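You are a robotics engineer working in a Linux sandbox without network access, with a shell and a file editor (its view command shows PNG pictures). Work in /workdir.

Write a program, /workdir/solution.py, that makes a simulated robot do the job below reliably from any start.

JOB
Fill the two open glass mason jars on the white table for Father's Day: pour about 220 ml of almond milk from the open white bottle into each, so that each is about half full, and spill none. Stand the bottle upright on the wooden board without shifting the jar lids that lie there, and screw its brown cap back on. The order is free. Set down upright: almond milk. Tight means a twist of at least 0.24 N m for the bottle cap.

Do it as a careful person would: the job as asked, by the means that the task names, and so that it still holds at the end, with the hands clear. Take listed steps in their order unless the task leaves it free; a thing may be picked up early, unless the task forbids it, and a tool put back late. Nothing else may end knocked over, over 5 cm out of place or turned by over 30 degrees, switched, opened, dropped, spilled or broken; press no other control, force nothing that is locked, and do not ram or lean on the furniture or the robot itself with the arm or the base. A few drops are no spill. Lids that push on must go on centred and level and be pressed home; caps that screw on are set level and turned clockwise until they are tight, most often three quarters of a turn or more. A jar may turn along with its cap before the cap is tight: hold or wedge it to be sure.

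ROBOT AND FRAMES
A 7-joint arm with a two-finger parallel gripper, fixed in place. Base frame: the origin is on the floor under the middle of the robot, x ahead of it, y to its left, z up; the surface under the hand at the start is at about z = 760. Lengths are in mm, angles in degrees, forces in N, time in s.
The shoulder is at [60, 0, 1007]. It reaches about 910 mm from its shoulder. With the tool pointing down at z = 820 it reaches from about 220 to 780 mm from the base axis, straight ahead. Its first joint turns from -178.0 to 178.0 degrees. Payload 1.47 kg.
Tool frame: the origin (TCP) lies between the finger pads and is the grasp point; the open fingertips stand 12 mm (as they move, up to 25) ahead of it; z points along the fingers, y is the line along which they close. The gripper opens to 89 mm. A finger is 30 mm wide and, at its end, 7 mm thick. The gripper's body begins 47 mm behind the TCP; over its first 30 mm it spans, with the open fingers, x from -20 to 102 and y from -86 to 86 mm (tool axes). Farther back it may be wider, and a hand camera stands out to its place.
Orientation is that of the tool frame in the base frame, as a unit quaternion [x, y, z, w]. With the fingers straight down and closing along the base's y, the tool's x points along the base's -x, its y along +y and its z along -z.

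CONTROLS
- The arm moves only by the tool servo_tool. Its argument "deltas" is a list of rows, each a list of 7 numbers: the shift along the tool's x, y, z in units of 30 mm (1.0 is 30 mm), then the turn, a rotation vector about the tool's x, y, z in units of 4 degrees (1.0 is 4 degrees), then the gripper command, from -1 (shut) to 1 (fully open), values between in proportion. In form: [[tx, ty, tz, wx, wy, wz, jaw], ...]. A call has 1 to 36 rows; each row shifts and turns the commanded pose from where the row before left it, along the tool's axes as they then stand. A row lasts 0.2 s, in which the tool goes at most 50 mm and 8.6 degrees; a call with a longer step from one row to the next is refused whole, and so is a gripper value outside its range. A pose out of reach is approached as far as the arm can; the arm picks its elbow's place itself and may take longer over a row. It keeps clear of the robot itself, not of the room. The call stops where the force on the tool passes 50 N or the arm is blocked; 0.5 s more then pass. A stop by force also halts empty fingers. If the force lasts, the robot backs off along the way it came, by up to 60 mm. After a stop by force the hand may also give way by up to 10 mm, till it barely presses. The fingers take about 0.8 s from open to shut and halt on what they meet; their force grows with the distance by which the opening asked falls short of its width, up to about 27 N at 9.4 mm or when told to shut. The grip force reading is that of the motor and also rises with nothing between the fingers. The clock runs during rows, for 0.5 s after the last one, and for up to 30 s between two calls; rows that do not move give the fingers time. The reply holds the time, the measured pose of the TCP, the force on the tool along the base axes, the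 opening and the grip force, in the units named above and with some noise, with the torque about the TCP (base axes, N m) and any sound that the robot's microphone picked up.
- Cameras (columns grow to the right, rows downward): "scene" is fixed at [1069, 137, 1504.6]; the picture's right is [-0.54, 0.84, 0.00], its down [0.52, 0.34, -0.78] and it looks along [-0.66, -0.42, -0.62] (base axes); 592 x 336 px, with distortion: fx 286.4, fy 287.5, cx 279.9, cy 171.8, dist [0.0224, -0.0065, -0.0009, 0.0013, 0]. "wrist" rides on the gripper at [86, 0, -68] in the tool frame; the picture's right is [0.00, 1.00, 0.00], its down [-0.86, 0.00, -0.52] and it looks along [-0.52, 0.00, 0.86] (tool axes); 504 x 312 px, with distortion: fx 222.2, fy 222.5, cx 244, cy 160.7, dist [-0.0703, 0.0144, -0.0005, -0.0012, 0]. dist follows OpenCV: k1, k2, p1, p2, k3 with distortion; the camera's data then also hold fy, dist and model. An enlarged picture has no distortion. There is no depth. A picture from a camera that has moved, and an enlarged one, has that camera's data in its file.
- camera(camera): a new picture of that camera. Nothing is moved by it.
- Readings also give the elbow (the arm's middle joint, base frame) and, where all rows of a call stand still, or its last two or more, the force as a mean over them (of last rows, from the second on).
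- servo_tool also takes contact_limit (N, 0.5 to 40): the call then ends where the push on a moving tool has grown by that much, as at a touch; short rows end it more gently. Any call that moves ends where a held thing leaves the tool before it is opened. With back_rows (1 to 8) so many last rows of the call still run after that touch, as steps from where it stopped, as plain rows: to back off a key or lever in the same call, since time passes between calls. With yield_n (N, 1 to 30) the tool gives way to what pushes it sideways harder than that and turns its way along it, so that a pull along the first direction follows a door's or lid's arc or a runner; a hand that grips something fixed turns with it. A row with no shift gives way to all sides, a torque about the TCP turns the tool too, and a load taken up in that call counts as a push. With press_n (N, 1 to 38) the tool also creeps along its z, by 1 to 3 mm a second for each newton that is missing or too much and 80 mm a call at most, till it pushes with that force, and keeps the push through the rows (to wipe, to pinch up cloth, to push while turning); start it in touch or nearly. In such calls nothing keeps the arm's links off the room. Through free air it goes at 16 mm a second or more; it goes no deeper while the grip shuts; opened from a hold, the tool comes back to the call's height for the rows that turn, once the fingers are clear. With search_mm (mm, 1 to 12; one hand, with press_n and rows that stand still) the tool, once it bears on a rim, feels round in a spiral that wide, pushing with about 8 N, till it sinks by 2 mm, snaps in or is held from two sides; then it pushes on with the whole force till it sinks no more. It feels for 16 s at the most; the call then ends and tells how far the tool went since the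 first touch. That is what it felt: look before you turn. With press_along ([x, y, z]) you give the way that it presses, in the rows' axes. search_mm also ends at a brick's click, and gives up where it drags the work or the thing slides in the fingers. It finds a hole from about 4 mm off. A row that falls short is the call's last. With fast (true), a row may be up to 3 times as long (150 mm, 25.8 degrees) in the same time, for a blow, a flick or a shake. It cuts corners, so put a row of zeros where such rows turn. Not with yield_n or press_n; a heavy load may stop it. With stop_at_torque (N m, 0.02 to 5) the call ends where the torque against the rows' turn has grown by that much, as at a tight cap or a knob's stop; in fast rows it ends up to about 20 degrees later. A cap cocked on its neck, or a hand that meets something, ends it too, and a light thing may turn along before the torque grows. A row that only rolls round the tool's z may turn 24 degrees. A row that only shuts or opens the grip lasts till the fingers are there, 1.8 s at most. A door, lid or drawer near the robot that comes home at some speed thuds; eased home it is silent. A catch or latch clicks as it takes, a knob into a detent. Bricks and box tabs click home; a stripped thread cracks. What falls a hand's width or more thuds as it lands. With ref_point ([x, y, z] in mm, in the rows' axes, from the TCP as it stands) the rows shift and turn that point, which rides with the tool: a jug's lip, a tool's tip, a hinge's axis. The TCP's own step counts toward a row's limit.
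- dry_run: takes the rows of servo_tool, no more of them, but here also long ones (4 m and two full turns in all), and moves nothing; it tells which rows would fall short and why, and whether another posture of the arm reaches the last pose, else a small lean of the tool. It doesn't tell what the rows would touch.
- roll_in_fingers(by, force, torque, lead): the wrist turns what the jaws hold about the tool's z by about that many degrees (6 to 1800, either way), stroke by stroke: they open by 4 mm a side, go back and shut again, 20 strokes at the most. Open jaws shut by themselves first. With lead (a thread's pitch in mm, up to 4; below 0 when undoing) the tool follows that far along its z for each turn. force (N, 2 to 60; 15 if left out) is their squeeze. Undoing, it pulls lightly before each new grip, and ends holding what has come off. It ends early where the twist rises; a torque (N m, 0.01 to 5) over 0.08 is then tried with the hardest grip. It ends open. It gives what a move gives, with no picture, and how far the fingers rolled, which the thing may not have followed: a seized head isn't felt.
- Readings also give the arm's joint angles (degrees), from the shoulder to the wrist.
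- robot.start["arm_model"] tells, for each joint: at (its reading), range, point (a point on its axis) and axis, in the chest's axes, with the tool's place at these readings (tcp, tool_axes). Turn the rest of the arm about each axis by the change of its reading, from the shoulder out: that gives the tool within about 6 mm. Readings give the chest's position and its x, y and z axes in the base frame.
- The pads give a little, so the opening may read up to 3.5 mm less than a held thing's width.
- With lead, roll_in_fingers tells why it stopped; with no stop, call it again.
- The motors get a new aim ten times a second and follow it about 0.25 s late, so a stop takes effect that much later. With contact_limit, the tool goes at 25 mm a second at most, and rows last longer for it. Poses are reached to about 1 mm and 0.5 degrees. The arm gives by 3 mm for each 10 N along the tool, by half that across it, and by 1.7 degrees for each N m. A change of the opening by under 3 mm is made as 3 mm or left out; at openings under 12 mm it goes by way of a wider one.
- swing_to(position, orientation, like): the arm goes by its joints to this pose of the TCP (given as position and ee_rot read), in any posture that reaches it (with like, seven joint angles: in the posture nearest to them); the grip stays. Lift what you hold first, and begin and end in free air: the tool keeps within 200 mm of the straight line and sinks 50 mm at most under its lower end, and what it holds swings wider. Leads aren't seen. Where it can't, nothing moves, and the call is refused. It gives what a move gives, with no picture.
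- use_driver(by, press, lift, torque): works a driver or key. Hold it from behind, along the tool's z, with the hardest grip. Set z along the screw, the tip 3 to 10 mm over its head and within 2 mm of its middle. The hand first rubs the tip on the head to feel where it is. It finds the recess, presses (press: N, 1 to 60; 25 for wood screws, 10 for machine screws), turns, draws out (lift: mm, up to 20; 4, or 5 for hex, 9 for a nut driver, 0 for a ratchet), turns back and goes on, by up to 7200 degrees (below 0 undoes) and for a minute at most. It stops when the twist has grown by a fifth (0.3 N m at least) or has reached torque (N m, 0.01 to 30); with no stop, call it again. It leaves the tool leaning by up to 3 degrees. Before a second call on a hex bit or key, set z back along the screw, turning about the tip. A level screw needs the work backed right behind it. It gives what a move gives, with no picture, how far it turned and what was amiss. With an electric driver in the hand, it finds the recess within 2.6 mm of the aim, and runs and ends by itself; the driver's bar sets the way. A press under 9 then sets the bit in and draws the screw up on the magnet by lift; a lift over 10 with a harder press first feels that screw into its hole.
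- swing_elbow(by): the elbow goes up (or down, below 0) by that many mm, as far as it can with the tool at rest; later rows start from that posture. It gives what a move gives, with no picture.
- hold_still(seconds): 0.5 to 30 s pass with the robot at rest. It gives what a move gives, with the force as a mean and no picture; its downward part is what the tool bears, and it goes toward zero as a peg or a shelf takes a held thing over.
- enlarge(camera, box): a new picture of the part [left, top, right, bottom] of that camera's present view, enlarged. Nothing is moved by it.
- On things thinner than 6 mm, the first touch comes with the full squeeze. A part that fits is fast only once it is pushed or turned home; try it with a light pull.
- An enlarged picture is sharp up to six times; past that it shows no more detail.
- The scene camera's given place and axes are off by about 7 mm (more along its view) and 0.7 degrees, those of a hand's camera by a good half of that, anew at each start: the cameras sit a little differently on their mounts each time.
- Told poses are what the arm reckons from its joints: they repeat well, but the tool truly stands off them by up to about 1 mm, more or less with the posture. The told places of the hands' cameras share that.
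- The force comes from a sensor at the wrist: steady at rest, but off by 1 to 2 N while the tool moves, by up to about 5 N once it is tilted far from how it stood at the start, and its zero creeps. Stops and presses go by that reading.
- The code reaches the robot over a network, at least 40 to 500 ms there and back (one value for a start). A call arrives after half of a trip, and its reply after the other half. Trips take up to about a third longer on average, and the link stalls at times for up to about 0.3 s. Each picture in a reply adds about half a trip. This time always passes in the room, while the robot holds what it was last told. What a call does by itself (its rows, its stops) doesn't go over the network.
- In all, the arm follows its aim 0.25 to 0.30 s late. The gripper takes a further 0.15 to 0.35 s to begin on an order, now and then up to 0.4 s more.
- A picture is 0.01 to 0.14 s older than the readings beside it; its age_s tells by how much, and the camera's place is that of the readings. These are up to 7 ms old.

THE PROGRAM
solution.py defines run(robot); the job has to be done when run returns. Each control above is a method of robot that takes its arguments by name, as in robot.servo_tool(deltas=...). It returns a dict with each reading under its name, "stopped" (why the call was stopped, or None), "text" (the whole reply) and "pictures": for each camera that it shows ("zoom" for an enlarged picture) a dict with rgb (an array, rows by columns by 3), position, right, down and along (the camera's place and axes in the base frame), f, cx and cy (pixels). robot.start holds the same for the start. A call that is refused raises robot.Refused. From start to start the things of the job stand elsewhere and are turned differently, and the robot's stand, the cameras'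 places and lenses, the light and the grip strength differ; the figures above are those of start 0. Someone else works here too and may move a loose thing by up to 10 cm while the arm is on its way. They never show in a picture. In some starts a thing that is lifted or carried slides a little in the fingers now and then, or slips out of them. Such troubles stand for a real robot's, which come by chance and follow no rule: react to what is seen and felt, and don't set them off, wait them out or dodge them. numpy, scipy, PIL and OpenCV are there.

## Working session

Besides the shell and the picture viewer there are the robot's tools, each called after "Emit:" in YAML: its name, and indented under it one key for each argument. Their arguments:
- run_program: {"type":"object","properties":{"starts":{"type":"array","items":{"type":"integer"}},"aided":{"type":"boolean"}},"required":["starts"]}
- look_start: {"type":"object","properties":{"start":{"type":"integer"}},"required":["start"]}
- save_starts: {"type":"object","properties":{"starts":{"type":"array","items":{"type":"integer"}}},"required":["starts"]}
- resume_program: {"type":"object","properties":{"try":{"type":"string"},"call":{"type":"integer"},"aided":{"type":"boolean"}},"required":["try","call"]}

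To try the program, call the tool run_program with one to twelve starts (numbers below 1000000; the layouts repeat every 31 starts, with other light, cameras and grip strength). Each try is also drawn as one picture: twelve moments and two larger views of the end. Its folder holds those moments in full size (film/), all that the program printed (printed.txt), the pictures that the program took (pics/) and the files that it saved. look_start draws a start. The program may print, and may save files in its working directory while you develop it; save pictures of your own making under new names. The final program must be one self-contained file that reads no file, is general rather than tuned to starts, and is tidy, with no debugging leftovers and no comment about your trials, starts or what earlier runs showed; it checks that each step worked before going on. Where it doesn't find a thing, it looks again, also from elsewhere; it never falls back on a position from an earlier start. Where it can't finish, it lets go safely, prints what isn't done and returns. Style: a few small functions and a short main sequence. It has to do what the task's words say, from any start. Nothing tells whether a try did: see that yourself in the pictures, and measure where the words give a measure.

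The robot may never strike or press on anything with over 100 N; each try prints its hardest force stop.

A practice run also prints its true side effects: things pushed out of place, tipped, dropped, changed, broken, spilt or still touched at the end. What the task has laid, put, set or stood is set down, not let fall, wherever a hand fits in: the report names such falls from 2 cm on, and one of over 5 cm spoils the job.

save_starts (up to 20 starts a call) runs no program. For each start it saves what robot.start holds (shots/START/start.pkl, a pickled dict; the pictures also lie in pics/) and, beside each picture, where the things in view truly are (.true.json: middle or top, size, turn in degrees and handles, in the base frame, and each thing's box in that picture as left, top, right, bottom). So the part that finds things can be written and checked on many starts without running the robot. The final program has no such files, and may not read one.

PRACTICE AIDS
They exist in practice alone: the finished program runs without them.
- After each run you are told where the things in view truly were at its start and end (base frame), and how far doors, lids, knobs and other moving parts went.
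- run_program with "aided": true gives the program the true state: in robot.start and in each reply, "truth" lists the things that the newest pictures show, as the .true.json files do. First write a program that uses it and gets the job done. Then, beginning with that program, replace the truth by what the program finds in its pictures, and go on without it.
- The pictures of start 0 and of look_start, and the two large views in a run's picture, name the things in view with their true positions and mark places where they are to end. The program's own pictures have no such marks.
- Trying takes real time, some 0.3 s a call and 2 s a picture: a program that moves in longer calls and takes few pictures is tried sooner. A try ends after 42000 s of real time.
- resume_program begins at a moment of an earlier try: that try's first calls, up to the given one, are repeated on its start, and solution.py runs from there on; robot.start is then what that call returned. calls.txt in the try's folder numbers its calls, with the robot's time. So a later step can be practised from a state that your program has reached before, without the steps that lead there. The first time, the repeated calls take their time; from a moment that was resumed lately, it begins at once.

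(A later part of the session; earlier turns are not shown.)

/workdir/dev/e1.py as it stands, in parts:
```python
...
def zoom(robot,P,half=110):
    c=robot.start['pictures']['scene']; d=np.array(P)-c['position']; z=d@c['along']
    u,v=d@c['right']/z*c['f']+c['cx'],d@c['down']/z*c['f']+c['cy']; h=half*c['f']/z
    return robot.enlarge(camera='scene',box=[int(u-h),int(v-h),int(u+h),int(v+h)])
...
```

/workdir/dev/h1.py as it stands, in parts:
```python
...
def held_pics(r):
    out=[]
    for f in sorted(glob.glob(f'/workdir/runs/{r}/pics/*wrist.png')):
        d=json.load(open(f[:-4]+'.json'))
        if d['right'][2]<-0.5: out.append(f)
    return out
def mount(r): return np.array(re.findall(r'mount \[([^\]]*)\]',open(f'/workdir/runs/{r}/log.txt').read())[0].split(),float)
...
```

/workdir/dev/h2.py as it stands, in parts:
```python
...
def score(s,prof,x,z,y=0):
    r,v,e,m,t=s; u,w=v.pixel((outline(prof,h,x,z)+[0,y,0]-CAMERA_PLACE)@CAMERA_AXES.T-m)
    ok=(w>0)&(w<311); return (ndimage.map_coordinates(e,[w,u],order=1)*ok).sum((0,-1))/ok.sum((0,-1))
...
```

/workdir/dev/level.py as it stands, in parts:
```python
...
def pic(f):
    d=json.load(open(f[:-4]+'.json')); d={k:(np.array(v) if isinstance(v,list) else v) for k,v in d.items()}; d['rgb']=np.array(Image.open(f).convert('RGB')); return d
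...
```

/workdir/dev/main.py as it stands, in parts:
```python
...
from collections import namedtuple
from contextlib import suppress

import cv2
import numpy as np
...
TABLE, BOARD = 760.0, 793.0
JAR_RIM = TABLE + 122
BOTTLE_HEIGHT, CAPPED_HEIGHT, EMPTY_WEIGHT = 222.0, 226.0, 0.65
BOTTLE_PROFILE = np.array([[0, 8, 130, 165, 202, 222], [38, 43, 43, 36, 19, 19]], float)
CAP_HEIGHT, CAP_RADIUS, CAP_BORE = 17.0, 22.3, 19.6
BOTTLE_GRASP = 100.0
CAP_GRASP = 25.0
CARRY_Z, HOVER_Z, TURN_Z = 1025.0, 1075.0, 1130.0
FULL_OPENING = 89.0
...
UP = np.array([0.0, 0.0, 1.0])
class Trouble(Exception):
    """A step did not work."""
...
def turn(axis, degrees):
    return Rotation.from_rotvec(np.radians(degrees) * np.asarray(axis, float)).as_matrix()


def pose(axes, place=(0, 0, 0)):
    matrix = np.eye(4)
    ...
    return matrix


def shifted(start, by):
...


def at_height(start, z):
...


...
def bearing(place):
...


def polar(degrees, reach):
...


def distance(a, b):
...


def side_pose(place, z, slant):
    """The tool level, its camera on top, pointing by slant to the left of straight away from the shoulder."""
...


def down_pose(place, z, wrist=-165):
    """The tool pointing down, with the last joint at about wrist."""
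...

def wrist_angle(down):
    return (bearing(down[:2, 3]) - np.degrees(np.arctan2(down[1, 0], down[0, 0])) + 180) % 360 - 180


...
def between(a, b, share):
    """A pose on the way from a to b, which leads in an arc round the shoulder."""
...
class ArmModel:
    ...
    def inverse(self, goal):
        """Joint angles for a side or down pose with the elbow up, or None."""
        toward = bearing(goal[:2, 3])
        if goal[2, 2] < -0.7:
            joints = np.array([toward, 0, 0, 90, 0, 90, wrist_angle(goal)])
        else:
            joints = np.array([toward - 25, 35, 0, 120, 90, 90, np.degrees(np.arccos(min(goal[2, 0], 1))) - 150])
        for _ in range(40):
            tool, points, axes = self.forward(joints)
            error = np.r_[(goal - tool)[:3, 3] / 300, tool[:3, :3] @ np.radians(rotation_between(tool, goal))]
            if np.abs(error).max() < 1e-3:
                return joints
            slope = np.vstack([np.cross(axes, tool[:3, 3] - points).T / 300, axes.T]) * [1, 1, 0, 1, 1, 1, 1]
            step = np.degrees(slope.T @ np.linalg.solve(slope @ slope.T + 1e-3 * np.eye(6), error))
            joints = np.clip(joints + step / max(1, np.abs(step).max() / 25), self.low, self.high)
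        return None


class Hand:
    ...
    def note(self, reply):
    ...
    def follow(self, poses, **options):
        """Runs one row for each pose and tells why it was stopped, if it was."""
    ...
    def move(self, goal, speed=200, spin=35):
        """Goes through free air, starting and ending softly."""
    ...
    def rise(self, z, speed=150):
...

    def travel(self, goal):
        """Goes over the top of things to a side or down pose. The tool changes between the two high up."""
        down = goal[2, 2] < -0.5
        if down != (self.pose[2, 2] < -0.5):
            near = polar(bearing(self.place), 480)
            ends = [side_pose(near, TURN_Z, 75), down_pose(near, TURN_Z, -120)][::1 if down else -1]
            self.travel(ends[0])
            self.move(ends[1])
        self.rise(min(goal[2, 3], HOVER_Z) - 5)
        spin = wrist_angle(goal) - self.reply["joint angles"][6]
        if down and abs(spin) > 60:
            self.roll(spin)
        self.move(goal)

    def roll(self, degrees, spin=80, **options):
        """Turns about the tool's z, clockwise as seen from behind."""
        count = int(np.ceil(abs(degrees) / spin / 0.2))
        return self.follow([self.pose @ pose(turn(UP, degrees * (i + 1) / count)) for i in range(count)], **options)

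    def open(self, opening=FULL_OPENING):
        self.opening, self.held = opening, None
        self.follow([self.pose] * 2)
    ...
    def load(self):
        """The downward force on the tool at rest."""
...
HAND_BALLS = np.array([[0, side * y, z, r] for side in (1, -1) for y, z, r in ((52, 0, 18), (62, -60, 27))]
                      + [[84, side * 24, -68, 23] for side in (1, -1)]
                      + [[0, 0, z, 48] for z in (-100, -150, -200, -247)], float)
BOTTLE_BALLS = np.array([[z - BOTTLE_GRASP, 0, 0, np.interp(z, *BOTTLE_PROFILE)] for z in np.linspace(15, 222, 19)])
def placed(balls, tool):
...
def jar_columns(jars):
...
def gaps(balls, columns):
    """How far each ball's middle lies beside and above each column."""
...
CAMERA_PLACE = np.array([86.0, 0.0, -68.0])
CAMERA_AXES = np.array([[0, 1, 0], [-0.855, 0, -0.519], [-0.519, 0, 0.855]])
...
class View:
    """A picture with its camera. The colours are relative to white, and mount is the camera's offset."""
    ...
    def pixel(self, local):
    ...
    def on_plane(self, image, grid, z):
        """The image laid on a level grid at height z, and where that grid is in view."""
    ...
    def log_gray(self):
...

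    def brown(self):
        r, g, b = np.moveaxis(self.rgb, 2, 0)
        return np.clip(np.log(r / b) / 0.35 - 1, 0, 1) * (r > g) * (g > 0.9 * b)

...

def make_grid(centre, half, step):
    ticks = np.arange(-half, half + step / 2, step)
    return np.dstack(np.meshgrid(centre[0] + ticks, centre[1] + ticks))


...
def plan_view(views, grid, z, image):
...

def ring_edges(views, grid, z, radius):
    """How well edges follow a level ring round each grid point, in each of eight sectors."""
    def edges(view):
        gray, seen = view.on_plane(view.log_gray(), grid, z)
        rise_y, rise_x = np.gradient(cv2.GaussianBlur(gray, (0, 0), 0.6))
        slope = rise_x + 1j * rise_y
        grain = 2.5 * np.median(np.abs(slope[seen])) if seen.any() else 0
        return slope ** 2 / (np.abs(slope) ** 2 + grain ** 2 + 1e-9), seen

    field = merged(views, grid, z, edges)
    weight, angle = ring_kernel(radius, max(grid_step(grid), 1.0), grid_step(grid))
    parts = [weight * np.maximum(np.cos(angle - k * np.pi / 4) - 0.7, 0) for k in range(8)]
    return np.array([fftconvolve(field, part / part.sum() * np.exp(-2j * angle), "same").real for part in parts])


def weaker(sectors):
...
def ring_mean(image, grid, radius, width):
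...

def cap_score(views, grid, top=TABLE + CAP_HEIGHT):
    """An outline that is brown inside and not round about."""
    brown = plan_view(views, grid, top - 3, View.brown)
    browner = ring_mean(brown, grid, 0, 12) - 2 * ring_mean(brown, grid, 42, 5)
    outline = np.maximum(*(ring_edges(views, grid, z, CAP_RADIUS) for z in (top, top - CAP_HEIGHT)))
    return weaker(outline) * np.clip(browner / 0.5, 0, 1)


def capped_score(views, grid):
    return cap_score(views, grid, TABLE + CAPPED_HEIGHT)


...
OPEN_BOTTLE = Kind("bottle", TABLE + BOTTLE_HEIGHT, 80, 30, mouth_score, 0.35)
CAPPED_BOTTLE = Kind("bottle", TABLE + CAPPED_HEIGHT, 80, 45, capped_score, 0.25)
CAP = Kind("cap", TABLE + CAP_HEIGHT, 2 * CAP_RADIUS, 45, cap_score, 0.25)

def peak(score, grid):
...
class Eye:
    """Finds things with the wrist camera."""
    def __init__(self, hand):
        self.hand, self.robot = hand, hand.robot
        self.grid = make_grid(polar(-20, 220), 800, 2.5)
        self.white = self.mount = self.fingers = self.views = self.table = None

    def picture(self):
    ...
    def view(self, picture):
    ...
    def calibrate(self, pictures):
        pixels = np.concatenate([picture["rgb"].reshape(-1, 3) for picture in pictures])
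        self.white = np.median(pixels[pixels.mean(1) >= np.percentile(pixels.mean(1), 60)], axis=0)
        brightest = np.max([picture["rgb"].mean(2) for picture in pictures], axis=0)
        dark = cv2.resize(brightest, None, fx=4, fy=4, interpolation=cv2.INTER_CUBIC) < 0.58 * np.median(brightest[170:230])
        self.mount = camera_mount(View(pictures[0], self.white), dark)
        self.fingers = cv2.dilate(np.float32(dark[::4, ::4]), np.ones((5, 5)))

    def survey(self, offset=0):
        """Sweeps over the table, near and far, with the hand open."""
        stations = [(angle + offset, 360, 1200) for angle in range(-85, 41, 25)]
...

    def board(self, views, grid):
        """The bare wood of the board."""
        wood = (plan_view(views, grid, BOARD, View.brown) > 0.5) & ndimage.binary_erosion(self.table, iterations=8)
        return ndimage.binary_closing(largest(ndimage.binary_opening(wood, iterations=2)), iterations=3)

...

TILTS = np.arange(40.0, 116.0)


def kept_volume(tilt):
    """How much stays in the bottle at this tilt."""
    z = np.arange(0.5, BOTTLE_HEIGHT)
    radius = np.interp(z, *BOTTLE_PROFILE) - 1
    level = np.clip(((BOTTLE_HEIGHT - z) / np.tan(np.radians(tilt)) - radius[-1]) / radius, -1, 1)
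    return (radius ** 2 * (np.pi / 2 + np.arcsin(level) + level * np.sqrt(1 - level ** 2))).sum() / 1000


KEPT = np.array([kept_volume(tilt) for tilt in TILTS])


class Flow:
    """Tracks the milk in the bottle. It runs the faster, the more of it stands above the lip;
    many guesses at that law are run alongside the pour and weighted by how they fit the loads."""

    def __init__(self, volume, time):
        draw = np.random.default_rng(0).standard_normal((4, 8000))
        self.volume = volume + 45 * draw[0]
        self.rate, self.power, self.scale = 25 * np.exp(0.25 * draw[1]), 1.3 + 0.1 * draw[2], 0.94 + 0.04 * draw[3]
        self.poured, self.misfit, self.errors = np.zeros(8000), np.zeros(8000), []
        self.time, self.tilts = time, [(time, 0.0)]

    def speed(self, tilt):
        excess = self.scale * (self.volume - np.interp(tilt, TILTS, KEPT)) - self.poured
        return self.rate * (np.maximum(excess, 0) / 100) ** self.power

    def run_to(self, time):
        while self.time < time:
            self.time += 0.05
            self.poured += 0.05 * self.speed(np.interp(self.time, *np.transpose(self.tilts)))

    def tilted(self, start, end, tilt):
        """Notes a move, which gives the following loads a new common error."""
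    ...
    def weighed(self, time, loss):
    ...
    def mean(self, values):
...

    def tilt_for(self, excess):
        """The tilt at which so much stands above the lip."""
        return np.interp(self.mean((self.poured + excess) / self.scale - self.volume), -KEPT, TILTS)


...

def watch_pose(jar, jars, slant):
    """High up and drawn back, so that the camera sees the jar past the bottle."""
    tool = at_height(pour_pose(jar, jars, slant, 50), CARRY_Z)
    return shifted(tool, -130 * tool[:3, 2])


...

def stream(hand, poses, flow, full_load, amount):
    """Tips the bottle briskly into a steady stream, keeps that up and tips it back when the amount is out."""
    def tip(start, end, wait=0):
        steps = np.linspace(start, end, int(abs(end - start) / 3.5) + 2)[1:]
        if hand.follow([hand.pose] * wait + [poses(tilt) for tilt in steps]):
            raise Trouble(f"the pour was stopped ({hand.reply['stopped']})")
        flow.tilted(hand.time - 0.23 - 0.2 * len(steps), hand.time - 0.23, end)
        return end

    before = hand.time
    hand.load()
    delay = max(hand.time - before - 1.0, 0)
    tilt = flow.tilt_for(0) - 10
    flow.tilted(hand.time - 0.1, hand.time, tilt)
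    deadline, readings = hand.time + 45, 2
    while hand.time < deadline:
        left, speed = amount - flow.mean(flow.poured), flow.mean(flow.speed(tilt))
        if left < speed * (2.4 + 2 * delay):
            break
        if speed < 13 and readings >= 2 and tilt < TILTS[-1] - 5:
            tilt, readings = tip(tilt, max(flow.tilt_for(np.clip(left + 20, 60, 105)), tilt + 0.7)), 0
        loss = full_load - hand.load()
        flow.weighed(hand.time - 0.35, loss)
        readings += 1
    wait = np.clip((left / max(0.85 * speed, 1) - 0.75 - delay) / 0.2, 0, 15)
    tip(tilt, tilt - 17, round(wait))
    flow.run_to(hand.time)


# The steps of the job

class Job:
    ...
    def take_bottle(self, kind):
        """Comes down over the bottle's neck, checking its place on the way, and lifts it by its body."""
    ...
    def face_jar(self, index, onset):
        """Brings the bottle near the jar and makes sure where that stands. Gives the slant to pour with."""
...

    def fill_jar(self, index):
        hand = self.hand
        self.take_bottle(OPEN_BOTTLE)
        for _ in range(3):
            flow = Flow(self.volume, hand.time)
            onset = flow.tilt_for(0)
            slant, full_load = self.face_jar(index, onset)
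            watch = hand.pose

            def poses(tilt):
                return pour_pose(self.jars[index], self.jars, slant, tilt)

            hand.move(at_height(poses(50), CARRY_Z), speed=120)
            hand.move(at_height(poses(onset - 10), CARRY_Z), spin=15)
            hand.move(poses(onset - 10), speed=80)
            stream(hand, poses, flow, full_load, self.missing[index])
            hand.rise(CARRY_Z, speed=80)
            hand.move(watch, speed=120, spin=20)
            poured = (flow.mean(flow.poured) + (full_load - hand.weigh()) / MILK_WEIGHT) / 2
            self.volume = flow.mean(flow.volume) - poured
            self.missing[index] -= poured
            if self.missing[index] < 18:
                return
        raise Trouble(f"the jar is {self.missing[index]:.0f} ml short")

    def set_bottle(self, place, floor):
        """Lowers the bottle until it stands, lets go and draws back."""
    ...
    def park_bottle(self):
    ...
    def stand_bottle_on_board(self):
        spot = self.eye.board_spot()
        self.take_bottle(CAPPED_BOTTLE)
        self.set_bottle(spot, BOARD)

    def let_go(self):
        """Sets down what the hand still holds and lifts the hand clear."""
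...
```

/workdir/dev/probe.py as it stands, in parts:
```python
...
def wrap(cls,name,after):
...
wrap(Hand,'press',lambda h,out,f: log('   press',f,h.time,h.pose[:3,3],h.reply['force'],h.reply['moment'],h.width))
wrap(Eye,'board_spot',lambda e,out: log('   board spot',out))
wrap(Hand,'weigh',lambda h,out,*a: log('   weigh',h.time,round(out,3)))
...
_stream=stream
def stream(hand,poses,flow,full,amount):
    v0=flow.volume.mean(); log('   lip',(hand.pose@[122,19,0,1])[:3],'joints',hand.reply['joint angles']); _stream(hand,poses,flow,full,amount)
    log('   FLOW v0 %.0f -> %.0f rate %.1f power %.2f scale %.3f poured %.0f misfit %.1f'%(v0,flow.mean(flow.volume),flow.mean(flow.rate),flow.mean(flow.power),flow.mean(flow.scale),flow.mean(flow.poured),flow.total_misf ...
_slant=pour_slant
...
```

```bash
cd /workdir && python3 - <<'EOF'
s=open('dev/main.py').read()
def rep(a,b,n=1):
    global s
    assert s.count(a)==n,(a,s.count(a))
    s=s.replace(a,b)
def cut(a,b,new):
    global s
    i=s.index(a); j=s.index(b,i); s=s[:i]+new+s[j:]
rep('222.0, 226.0, 0.65','222.0, 226.0, 0.3')
rep('[[0, 8, 130, 165, 202, 222], [38, 43, 43, 36, 19, 19]], float)','[[0, 8, 131, 164.3, 198.7, 222], [36, 40.8, 40.8, 33.6, 19, 19]])')
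cut('    def travel','    def roll','''    def travel(self, goal):
        """Goes over the top of things to a side or down pose. The tool changes between the two high up."""
        if points_down(goal) != points_down(self.pose):
            self.travel(high_pose(self.place, points_down(self.pose)))
            self.move(high_pose(self.place, points_down(goal)))
        if self.z > HIGH_Z - 10 and abs(self.reply["joint angles"][2]) > 15:
            self.raise_elbow()
        self.rise(min(goal[2, 3], HOVER_Z) - 5)
        spin = wrist_angle(goal) - self.reply["joint angles"][6]
        if points_down(goal) and abs(spin) > 60:
            self.roll(spin)
        self.move(goal)

    def raise_elbow(self):
        joints = self.arm.inverse(self.pose)
        if joints is not None:
            with suppress(self.robot.Refused):
                self.note(self.robot.swing_to(position=self.reply["position"], orientation=self.reply["ee_rot"],
                                              like=joints.tolist()))

''')
rep('''def wrist_angle(down):''','''def high_pose(place, down):
    near = polar(bearing(place), 480)
    return down_pose(near, HIGH_Z, -120) if down else side_pose(near, HIGH_Z, 75)


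def points_down(tool):
    return tool[2, 2] < -0.7


def wrist_angle(down):''')
rep('TURN_Z = 1025','HIGH_Z = 1025')
rep('        if goal[2, 2] < -0.7:\n','        if points_down(goal):\n')
cut('def cap_score','def capped_score','''def cap_score(views, grid, top=TABLE + CAP_HEIGHT):
    """A round outline that is brown inside."""
    brown = ring_mean(plan_view(views, grid, top - 3, View.brown), grid, 12, 8)
    outline = np.maximum(*(ring_edges(views, grid, z, CAP_RADIUS) for z in (top, top - CAP_HEIGHT)))
    return weaker(outline) * np.clip(brown / 0.3, 0, 1)


''')
rep('capped_score, 0.25)','capped_score, 0.3)'); rep('cap_score, 0.25)','cap_score, 0.3)')
rep('''def make_grid(centre''','''SLIDES = np.mgrid[-36:21:1.5, -2:2.1:0.5, -6:20:0.7].reshape(3, -1).T


def bottle_outlines():
    """The held bottle's outline in the camera's axes, for each slide (x, y, z) that it may have made in the fingers."""
    heights = np.arange(101.0, 215, 2)
    radius = np.interp(heights, *BOTTLE_PROFILE)
    axis = SLIDES[:, None] + np.outer(heights - BOTTLE_GRASP, [1, 0, 0]) - CAMERA_PLACE
    back = radius * np.clip((radius - np.gradient(radius, heights) * axis[..., 0]) / axis[..., 2], -1, 1)
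    across = np.sqrt(radius ** 2 - back ** 2)
    return np.hstack([axis + np.dstack([0 * back, side * across, -back]) for side in (1, -1)]) @ CAMERA_AXES.T


def make_grid(centre''')
rep('self.white = self.mount = self.fingers = self.views','self.white = self.mount = self.fingers = self.outlines = self.views')
rep('''np.ones((5, 5)))

''','''np.ones((5, 5)))
        self.outlines = View(pictures[0], self.white).pixel(bottle_outlines() - self.mount)

''')
rep('''    def board(self, views, grid):''','''    def bottle_slide(self):
        """How far the held bottle has slid in the fingers, along the tool's axes."""
        logs = np.log(self.view(self.picture()).rgb + 0.1)
        slope = np.abs(ndimage.gaussian_filter(logs, (1.5, 1, 0), order=(0, 1, 0))).mean(2)
        edges = cv2.remap(slope / (slope + 0.03), *self.outlines, cv2.INTER_LINEAR, borderValue=np.nan)
        return SLIDES[np.argmax(np.nanmean(edges, axis=1))] * [1, 0, 1]

    def board(self, views, grid):''')
cut('def kept_volume','    def run_to','''def kept_volume(tilt):
    """How much stays in the bottle at this tilt, with the twentieth or so that is held back at the lip."""
    z = np.arange(0.5, BOTTLE_HEIGHT)
    radius = np.interp(z, *BOTTLE_PROFILE)
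    level = np.clip(((BOTTLE_HEIGHT - z) / np.tan(np.radians(tilt)) - radius[-1]) / radius, -1, 1)
    return 1.05 * (radius ** 2 * (np.pi / 2 + np.arcsin(level) + level * np.sqrt(1 - level ** 2))).sum() / 1000


KEPT = np.array([kept_volume(tilt) for tilt in TILTS])


class Flow:
    """Tracks the milk in the bottle. It runs the faster, the more of it stands above the lip;
    many guesses at that law are run alongside the pour and weighted by how they fit the loads."""

    def __init__(self, volume, time):
        draw = np.random.default_rng(0).standard_normal((3, 5000))
        self.volume, self.rate, self.scale = volume + 25 * draw[0], 7.8 * np.exp(0.2 * draw[1]), 1 + 0.03 * draw[2]
        self.poured, self.misfit, self.errors = np.zeros(5000), np.zeros(5000), []
        self.time, self.tilts = time, [(time, 0.0)]

    def speed(self, tilt):
        excess = self.scale * (self.volume - np.interp(tilt, TILTS, KEPT)) - self.poured
        return self.rate * (np.maximum(excess, 0) / 100) ** 2

''')
cut('    def tilt_for','def watch_pose','''    def tilt_for(self, speed):
        """The tilt at which so much runs out in a second."""
        excess = 100 * np.sqrt(speed / self.rate)
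        return np.interp(self.mean((self.poured + excess) / self.scale - self.volume), -KEPT, TILTS)


def pour_pose(jar, jars, slant, tilt, slide=np.zeros(3)):
    """The bottle rolled by tilt, its lip just short of the jar's middle and as low as jars and clutter allow."""
    upright = side_pose(jar, JAR_RIM + 18, slant)
    axes = upright[:3, :3] @ turn(UP, tilt)
    lip = slide + [BOTTLE_HEIGHT - BOTTLE_GRASP, BOTTLE_PROFILE[1, -1], 0]
    tool = pose(axes, upright[:3, 3] - 6 * upright[:3, 1] - axes @ lip)
    balls = placed(np.vstack([HAND_BALLS, BOTTLE_BALLS + [*slide, 0]]), tool) + [0, 0, 0, 8]
    beside, above = gaps(balls, np.vstack([jar_columns(jars), [*jar, TABLE + 42, 1000]]))
    sunk = np.sqrt(np.maximum(balls[:, 3:] ** 2 - beside ** 2, 0)) - above
    return shifted(tool, UP * max(0, sunk[beside < balls[:, 3:]].max()))


''')
rep('TILTS = np.arange(40.0, 116.0)','TILTS = np.arange(40.0, 104.0)')
cut('def stream','# The steps of the job','''def stream(hand, eye, aim, flow, full_load, amount):
    """Tips the bottle briskly into a steady stream, keeps that up and tips it back when the amount is out.
    aim gives the pose for a tilt and a slide."""
    def tip(end, wait=0):
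        goal = aim(end, slide)
        count = int(max(abs(end - tilt) / 3.5, distance(goal[:2, 3], hand.place) / 6)) + 1
        if hand.follow([hand.pose] * wait + [between(hand.pose, goal, (i + 1) / count) for i in range(count)]):
            raise Trouble(f"the pour was stopped ({hand.reply['stopped']})")
        flow.tilted(hand.time - 0.23 - 0.2 * count, hand.time - 0.23, end)
        return end

    before = hand.time
    hand.load()
    delay = max(hand.time - before - 1.0, 0)
    tilt, slide = flow.tilt_for(0) - 9, eye.bottle_slide()
    flow.tilted(hand.time - 0.1, hand.time, tilt)
    deadline, readings = hand.time + 45, 2
    while hand.time < deadline:
        left, speed = amount - flow.mean(flow.poured), flow.mean(flow.speed(tilt))
        if left < speed * (2.6 + 3.5 * delay):
            break
        if speed < 14 and readings >= 2 and tilt < TILTS[-1]:
            slide = eye.bottle_slide()
            tilt, readings = tip(max(flow.tilt_for(np.clip(left / 5, 15, 23)), tilt + 0.7)), 0
        loss = full_load - hand.load()
        flow.weighed(hand.time - 0.35, loss)
        readings += 1
    wait = np.clip((left / max(0.85 * speed, 1) - 0.75 - delay) / 0.2, 0, 25)
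    tip(tilt - 17, round(wait))
    flow.run_to(hand.time)


''')
cut('    def fill_jar','            hand.rise(CARRY_Z, speed=80)','''    def fill_jar(self, index):
        hand = self.hand
        for _ in range(3):
            if hand.held and np.linalg.norm(self.eye.bottle_slide()) > 11:
                self.park_bottle()
            self.take_bottle(OPEN_BOTTLE)
            flow = Flow(self.volume, hand.time)
            onset = flow.tilt_for(0)
            slant, full_load = self.face_jar(index, onset)
            watch, aim = hand.pose, partial(pour_pose, self.jars[index], self.jars, slant)
            hand.move(at_height(aim(50), CARRY_Z), speed=120)
            hand.move(at_height(aim(onset - 9), CARRY_Z), spin=15)
            hand.move(aim(onset - 9, self.eye.bottle_slide()), speed=80)
            stream(hand, self.eye, aim, flow, full_load, self.missing[index])
''')
rep('from contextlib import suppress\n','from contextlib import suppress\nfrom functools import partial\n')
rep('''        self.set_bottle(spot, BOARD)
''','''        self.set_bottle(spot, BOARD)
        self.hand.travel(high_pose(spot, down=False))
''')
open('dev/main.py','w').write(s)
p=open('dev/probe.py').read()
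p=p.replace("def stream(hand,poses,flow,full,amount):","def stream(hand,eye,poses,flow,full,amount):").replace("_stream(hand,poses,","_stream(hand,eye,poses,")
p=p.replace("rate %.1f power %.2f scale","rate %.1f scale").replace("flow.mean(flow.power),","")
p=p.replace("wrap(Eye,'board_spot'","wrap(Eye,'bottle_slide',lambda e,out: log('   SLIDE',e.hand.time,out))\nwrap(Eye,'board_spot'")
p=p.replace("    log('   FLOW v0","    eye.bottle_slide(); log('   FLOW v0")
open('dev/probe.py','w').write(p)
EOF
cat > dev/h3.py <<'EOF'
from h1 import *
import time
np.set_printoptions(precision=1,suppress=True,linewidth=200)
class H: opening=0; robot=None
for r in ['023_start0','023_start4','023_start24','021_start3']:
    log=open(f'/workdir/runs/{r}/log.txt').read()
    e=Eye(H); e.mount=mount(r); e.white=np.array(re.findall(r'white \[([^\]]*)\]',log)[0].split(),float)
    for f in held_pics(r):
        p=pic(f); e.picture=lambda:p; e.outlines=View(p,e.white).pixel(bottle_outlines()-e.mount); t=time.time(); print(r,e.bottle_slide(),round(time.time()-t,3))
for r in sorted(glob.glob('/workdir/runs/02[13]_*')):
    r=r.split('/')[-1]; log=open(f'/workdir/runs/{r}/log.txt').read()
    e=Eye(H); e.mount=mount(r); e.white=np.array(re.findall(r'white \[([^\]]*)\]',log)[0].split(),float); out=[]
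    for f,(n,top,g) in zip(sorted(glob.glob(f'/workdir/runs/{r}/pics/*zoom.png')),re.findall(r'look (\w+) ([\d.]+) \[([^\]]*)\]',log)):
        k={'777.0':CAP,'986.0':CAPPED_BOTTLE}.get(top)
        if k:
            g=np.array(g.split(),float); grid=make_grid(g,60,.5); v=e.view(pic(f)); sc=k.score([v],grid); p,s=peak(np.where(distance(grid,g)<18,sc,-1),grid)
            out.append('%s %.2f/%.2f'%(n[0],s,sc[distance(grid,p)>25].max()))
    print(r,*out[:9])
EOF
cd dev && python3 h3.py
```

```text
023_start0 [-1.5 -0.   1.7] 0.016
023_start0 [-1.5 -0.   2.4] 0.015
023_start4 [0.  0.  2.4] 0.017
023_start4 [0. 0. 1.] 0.015
023_start24 [-1.5  0.   3.1] 0.015
023_start24 [0.  0.  3.8] 0.014
021_start3 [ 0.  -0.   1.7] 0.014
021_start3 [ 0.  -0.   1.7] 0.016
021_start2 c 0.60/0.02 c 0.58/0.03 c 0.64/0.03 b 0.55/0.07 b 0.48/0.05 b 0.55/0.04 b 0.46/0.04 b 0.52/0.07 b 0.47/0.05
021_start3 c 0.66/0.03 c 0.60/0.02 c 0.68/0.03
021_start6 c 0.60/0.05 c 0.56/0.02 c 0.59/0.06 b 0.54/0.07 b 0.53/0.07 b 0.53/0.05 b 0.52/0.07 b 0.54/0.06 b 0.51/0.07
023_start0 c 0.55/0.00 c 0.51/0.00 c 0.56/0.01 b 0.58/0.02 b 0.44/0.02 b 0.44/0.07 b 0.34/0.12 b 0.44/0.18 b 0.44/0.08
023_start1 c 0.53/0.00 c 0.52/0.01 c 0.62/0.02 b 0.57/0.05 b 0.51/0.09 b 0.27/0.08 b 0.55/0.12 b 0.27/0.09 b 0.57/0.12
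023_start10 c 0.61/0.04 c 0.55/0.03 c 0.64/0.03 b 0.61/0.02 b 0.44/0.04 b 0.56/0.08 b 0.38/0.09
023_start24 c 0.60/0.04 c 0.55/0.00 c 0.61/0.01 b 0.60/0.02 b 0.54/0.04 b 0.47/0.11 b 0.34/0.13
023_start4 c 0.63/0.06 c 0.62/0.05 c 0.70/0.04 b 0.63/0.05 b 0.50/0.06 b 0.32/0.10 b 0.49/0.15 b 0.32/0.09 b 0.50/0.16
023_start5 c 0.69/0.00
```

```bash
cd /workdir/dev && cat > h4.py <<'EOF'
from h1 import *
import main
class H: opening=0; robot=None
G=View.log_gray
def red(v): return np.log((v.rgb[...,0]+.05)/(v.rgb[...,1:].mean(2)+.05))
for r in ['021_start2','023_start0','023_start1','023_start4','023_start10','023_start24']:
    log=open(f'/workdir/runs/{r}/log.txt').read()
    e=Eye(H); e.mount=mount(r); e.white=np.array(re.findall(r'white \[([^\]]*)\]',log)[0].split(),float); out=[]
    for f,(n,top,g) in list(zip(sorted(glob.glob(f'/workdir/runs/{r}/pics/*zoom.png')),re.findall(r'look (\w+) ([\d.]+) \[([^\]]*)\]',log)))[:15]:
        k={'777.0':CAP,'986.0':CAPPED_BOTTLE}.get(top)
        if k:
            g=np.array(g.split(),float); grid=make_grid(g,60,.5); v=e.view(pic(f)); S=[]
            for im in (G,red):
                View.log_gray=im; S.append(np.maximum(*(ring_edges([v], grid, z, CAP_RADIUS) for z in (k.top, k.top - CAP_HEIGHT))))
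            o=n[0]
            for sc in (weaker(S[0]),weaker(S[1]),weaker(np.maximum(*S))):
                p,s=peak(np.where(distance(grid,g)<18,sc,-1),grid)
                if len(o)==1: p0=p
                o+=' %.2f/%.2f(%.1f)'%(s,sc[distance(grid,p)>25].max(),distance(p,p0))
            print(r,o)
EOF
python3 h4.py
```

```text
021_start2 c 0.60/0.05(0.0) 0.90/0.02(0.5) 0.90/0.06(0.5)
021_start2 c 0.58/0.05(0.0) 0.90/0.02(0.6) 0.90/0.05(0.6)
021_start2 c 0.64/0.05(0.0) 0.81/0.02(0.7) 0.81/0.05(0.2)
021_start2 b 0.55/0.12(0.0) 0.81/0.11(0.5) 0.81/0.13(0.5)
021_start2 b 0.48/0.12(0.0) 0.82/0.07(0.4) 0.82/0.12(0.4)
021_start2 b 0.55/0.09(0.0) 0.83/0.12(0.2) 0.83/0.12(0.2)
023_start0 c 0.55/0.02(0.0) 0.84/0.02(0.2) 0.84/0.03(0.2)
023_start0 c 0.51/0.02(0.0) 0.90/0.02(0.5) 0.90/0.02(0.5)
023_start0 c 0.56/0.03(0.0) 0.77/0.02(0.7) 0.77/0.04(0.6)
023_start0 b 0.58/0.06(0.0) 0.77/0.06(0.0) 0.77/0.08(0.0)
023_start0 b 0.44/0.13(0.0) 0.76/0.08(0.2) 0.76/0.13(0.2)
023_start0 b 0.44/0.14(0.0) 0.72/0.07(0.3) 0.72/0.14(0.3)
023_start1 c 0.53/0.03(0.0) 0.86/0.03(0.5) 0.86/0.03(0.5)
023_start1 c 0.52/0.03(0.0) 0.89/0.03(0.2) 0.89/0.04(0.2)
023_start1 c 0.62/0.03(0.0) 0.73/0.02(0.6) 0.76/0.03(0.2)
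023_start1 b 0.57/0.06(0.0) 0.77/0.06(0.5) 0.77/0.07(0.5)
023_start1 b 0.51/0.10(0.0) 0.76/0.07(0.7) 0.76/0.11(0.7)
023_start1 b 0.27/0.09(0.0) 0.53/0.07(0.7) 0.53/0.10(0.7)
023_start4 c 0.63/0.06(0.0) 0.93/0.02(0.7) 0.93/0.07(0.6)
023_start4 c 0.62/0.05(0.0) 0.94/0.03(0.6) 0.94/0.06(0.6)
023_start4 c 0.70/0.06(0.0) 0.85/0.02(1.0) 0.85/0.06(0.1)
023_start4 b 0.63/0.11(0.0) 0.86/0.09(0.2) 0.86/0.11(0.2)
023_start4 b 0.50/0.12(0.0) 0.86/0.08(1.1) 0.86/0.13(1.1)
023_start4 b 0.32/0.11(0.0) 0.70/0.12(0.2) 0.70/0.15(0.2)
023_start10 c 0.61/0.04(0.0) 0.86/0.02(0.5) 0.86/0.04(0.3)
023_start10 c 0.55/0.03(0.0) 0.92/0.02(1.1) 0.92/0.04(1.0)
023_start10 c 0.64/0.04(0.0) 0.79/0.02(1.0) 0.79/0.04(0.4)
023_start10 b 0.61/0.09(0.0) 0.79/0.06(0.2) 0.79/0.09(0.2)
023_start24 c 0.60/0.04(0.0) 0.88/0.02(0.5) 0.88/0.04(0.2)
023_start24 c 0.55/0.03(0.0) 0.93/0.02(1.0) 0.93/0.03(1.0)
023_start24 c 0.61/0.03(0.0) 0.78/0.02(0.9) 0.79/0.04(0.4)
023_start24 b 0.60/0.10(0.0) 0.78/0.05(0.9) 0.78/0.10(0.9)
023_start24 b 0.54/0.13(0.0) 0.78/0.03(0.4) 0.78/0.13(0.4)
023_start24 b 0.47/0.12(0.0) 0.60/0.06(0.3) 0.61/0.12(0.3)
```

```bash
cd /workdir && python3 - <<'EOF'
s=open('dev/main.py').read()
def rep(a,b,n=1):
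    global s
    assert s.count(a)==n,(a,s.count(a))
    s=s.replace(a,b)
rep('''    def brown(self):''','''    def redness(self):
        return np.log((self.rgb[..., 0] + 0.05) / (self.rgb[..., 1:].mean(2) + 0.05))

    def brown(self):''')
rep('def ring_edges(views, grid, z, radius):','def ring_edges(views, grid, z, radius, image=View.log_gray):')
rep('''        gray, seen = view.on_plane(view.log_gray(), grid, z)
        rise_y, rise_x = np.gradient(cv2.GaussianBlur(gray,''','''        flat, seen = view.on_plane(image(view), grid, z)
        rise_y, rise_x = np.gradient(cv2.GaussianBlur(flat,''')
rep('ring_edges(views, grid, z, CAP_RADIUS) for','ring_edges(views, grid, z, CAP_RADIUS, View.redness) for')
rep('capped_score, 0.3)','capped_score, 0.35)'); rep('cap_score, 0.3)','cap_score, 0.4)')
open('dev/main.py','w').write(s)
EOF
cat dev/main.py dev/probe.py > solution.py; python3 -m pyflakes dev/main.py 2>&1 | head
```

```text
python3.13: No module named pyflakes
```

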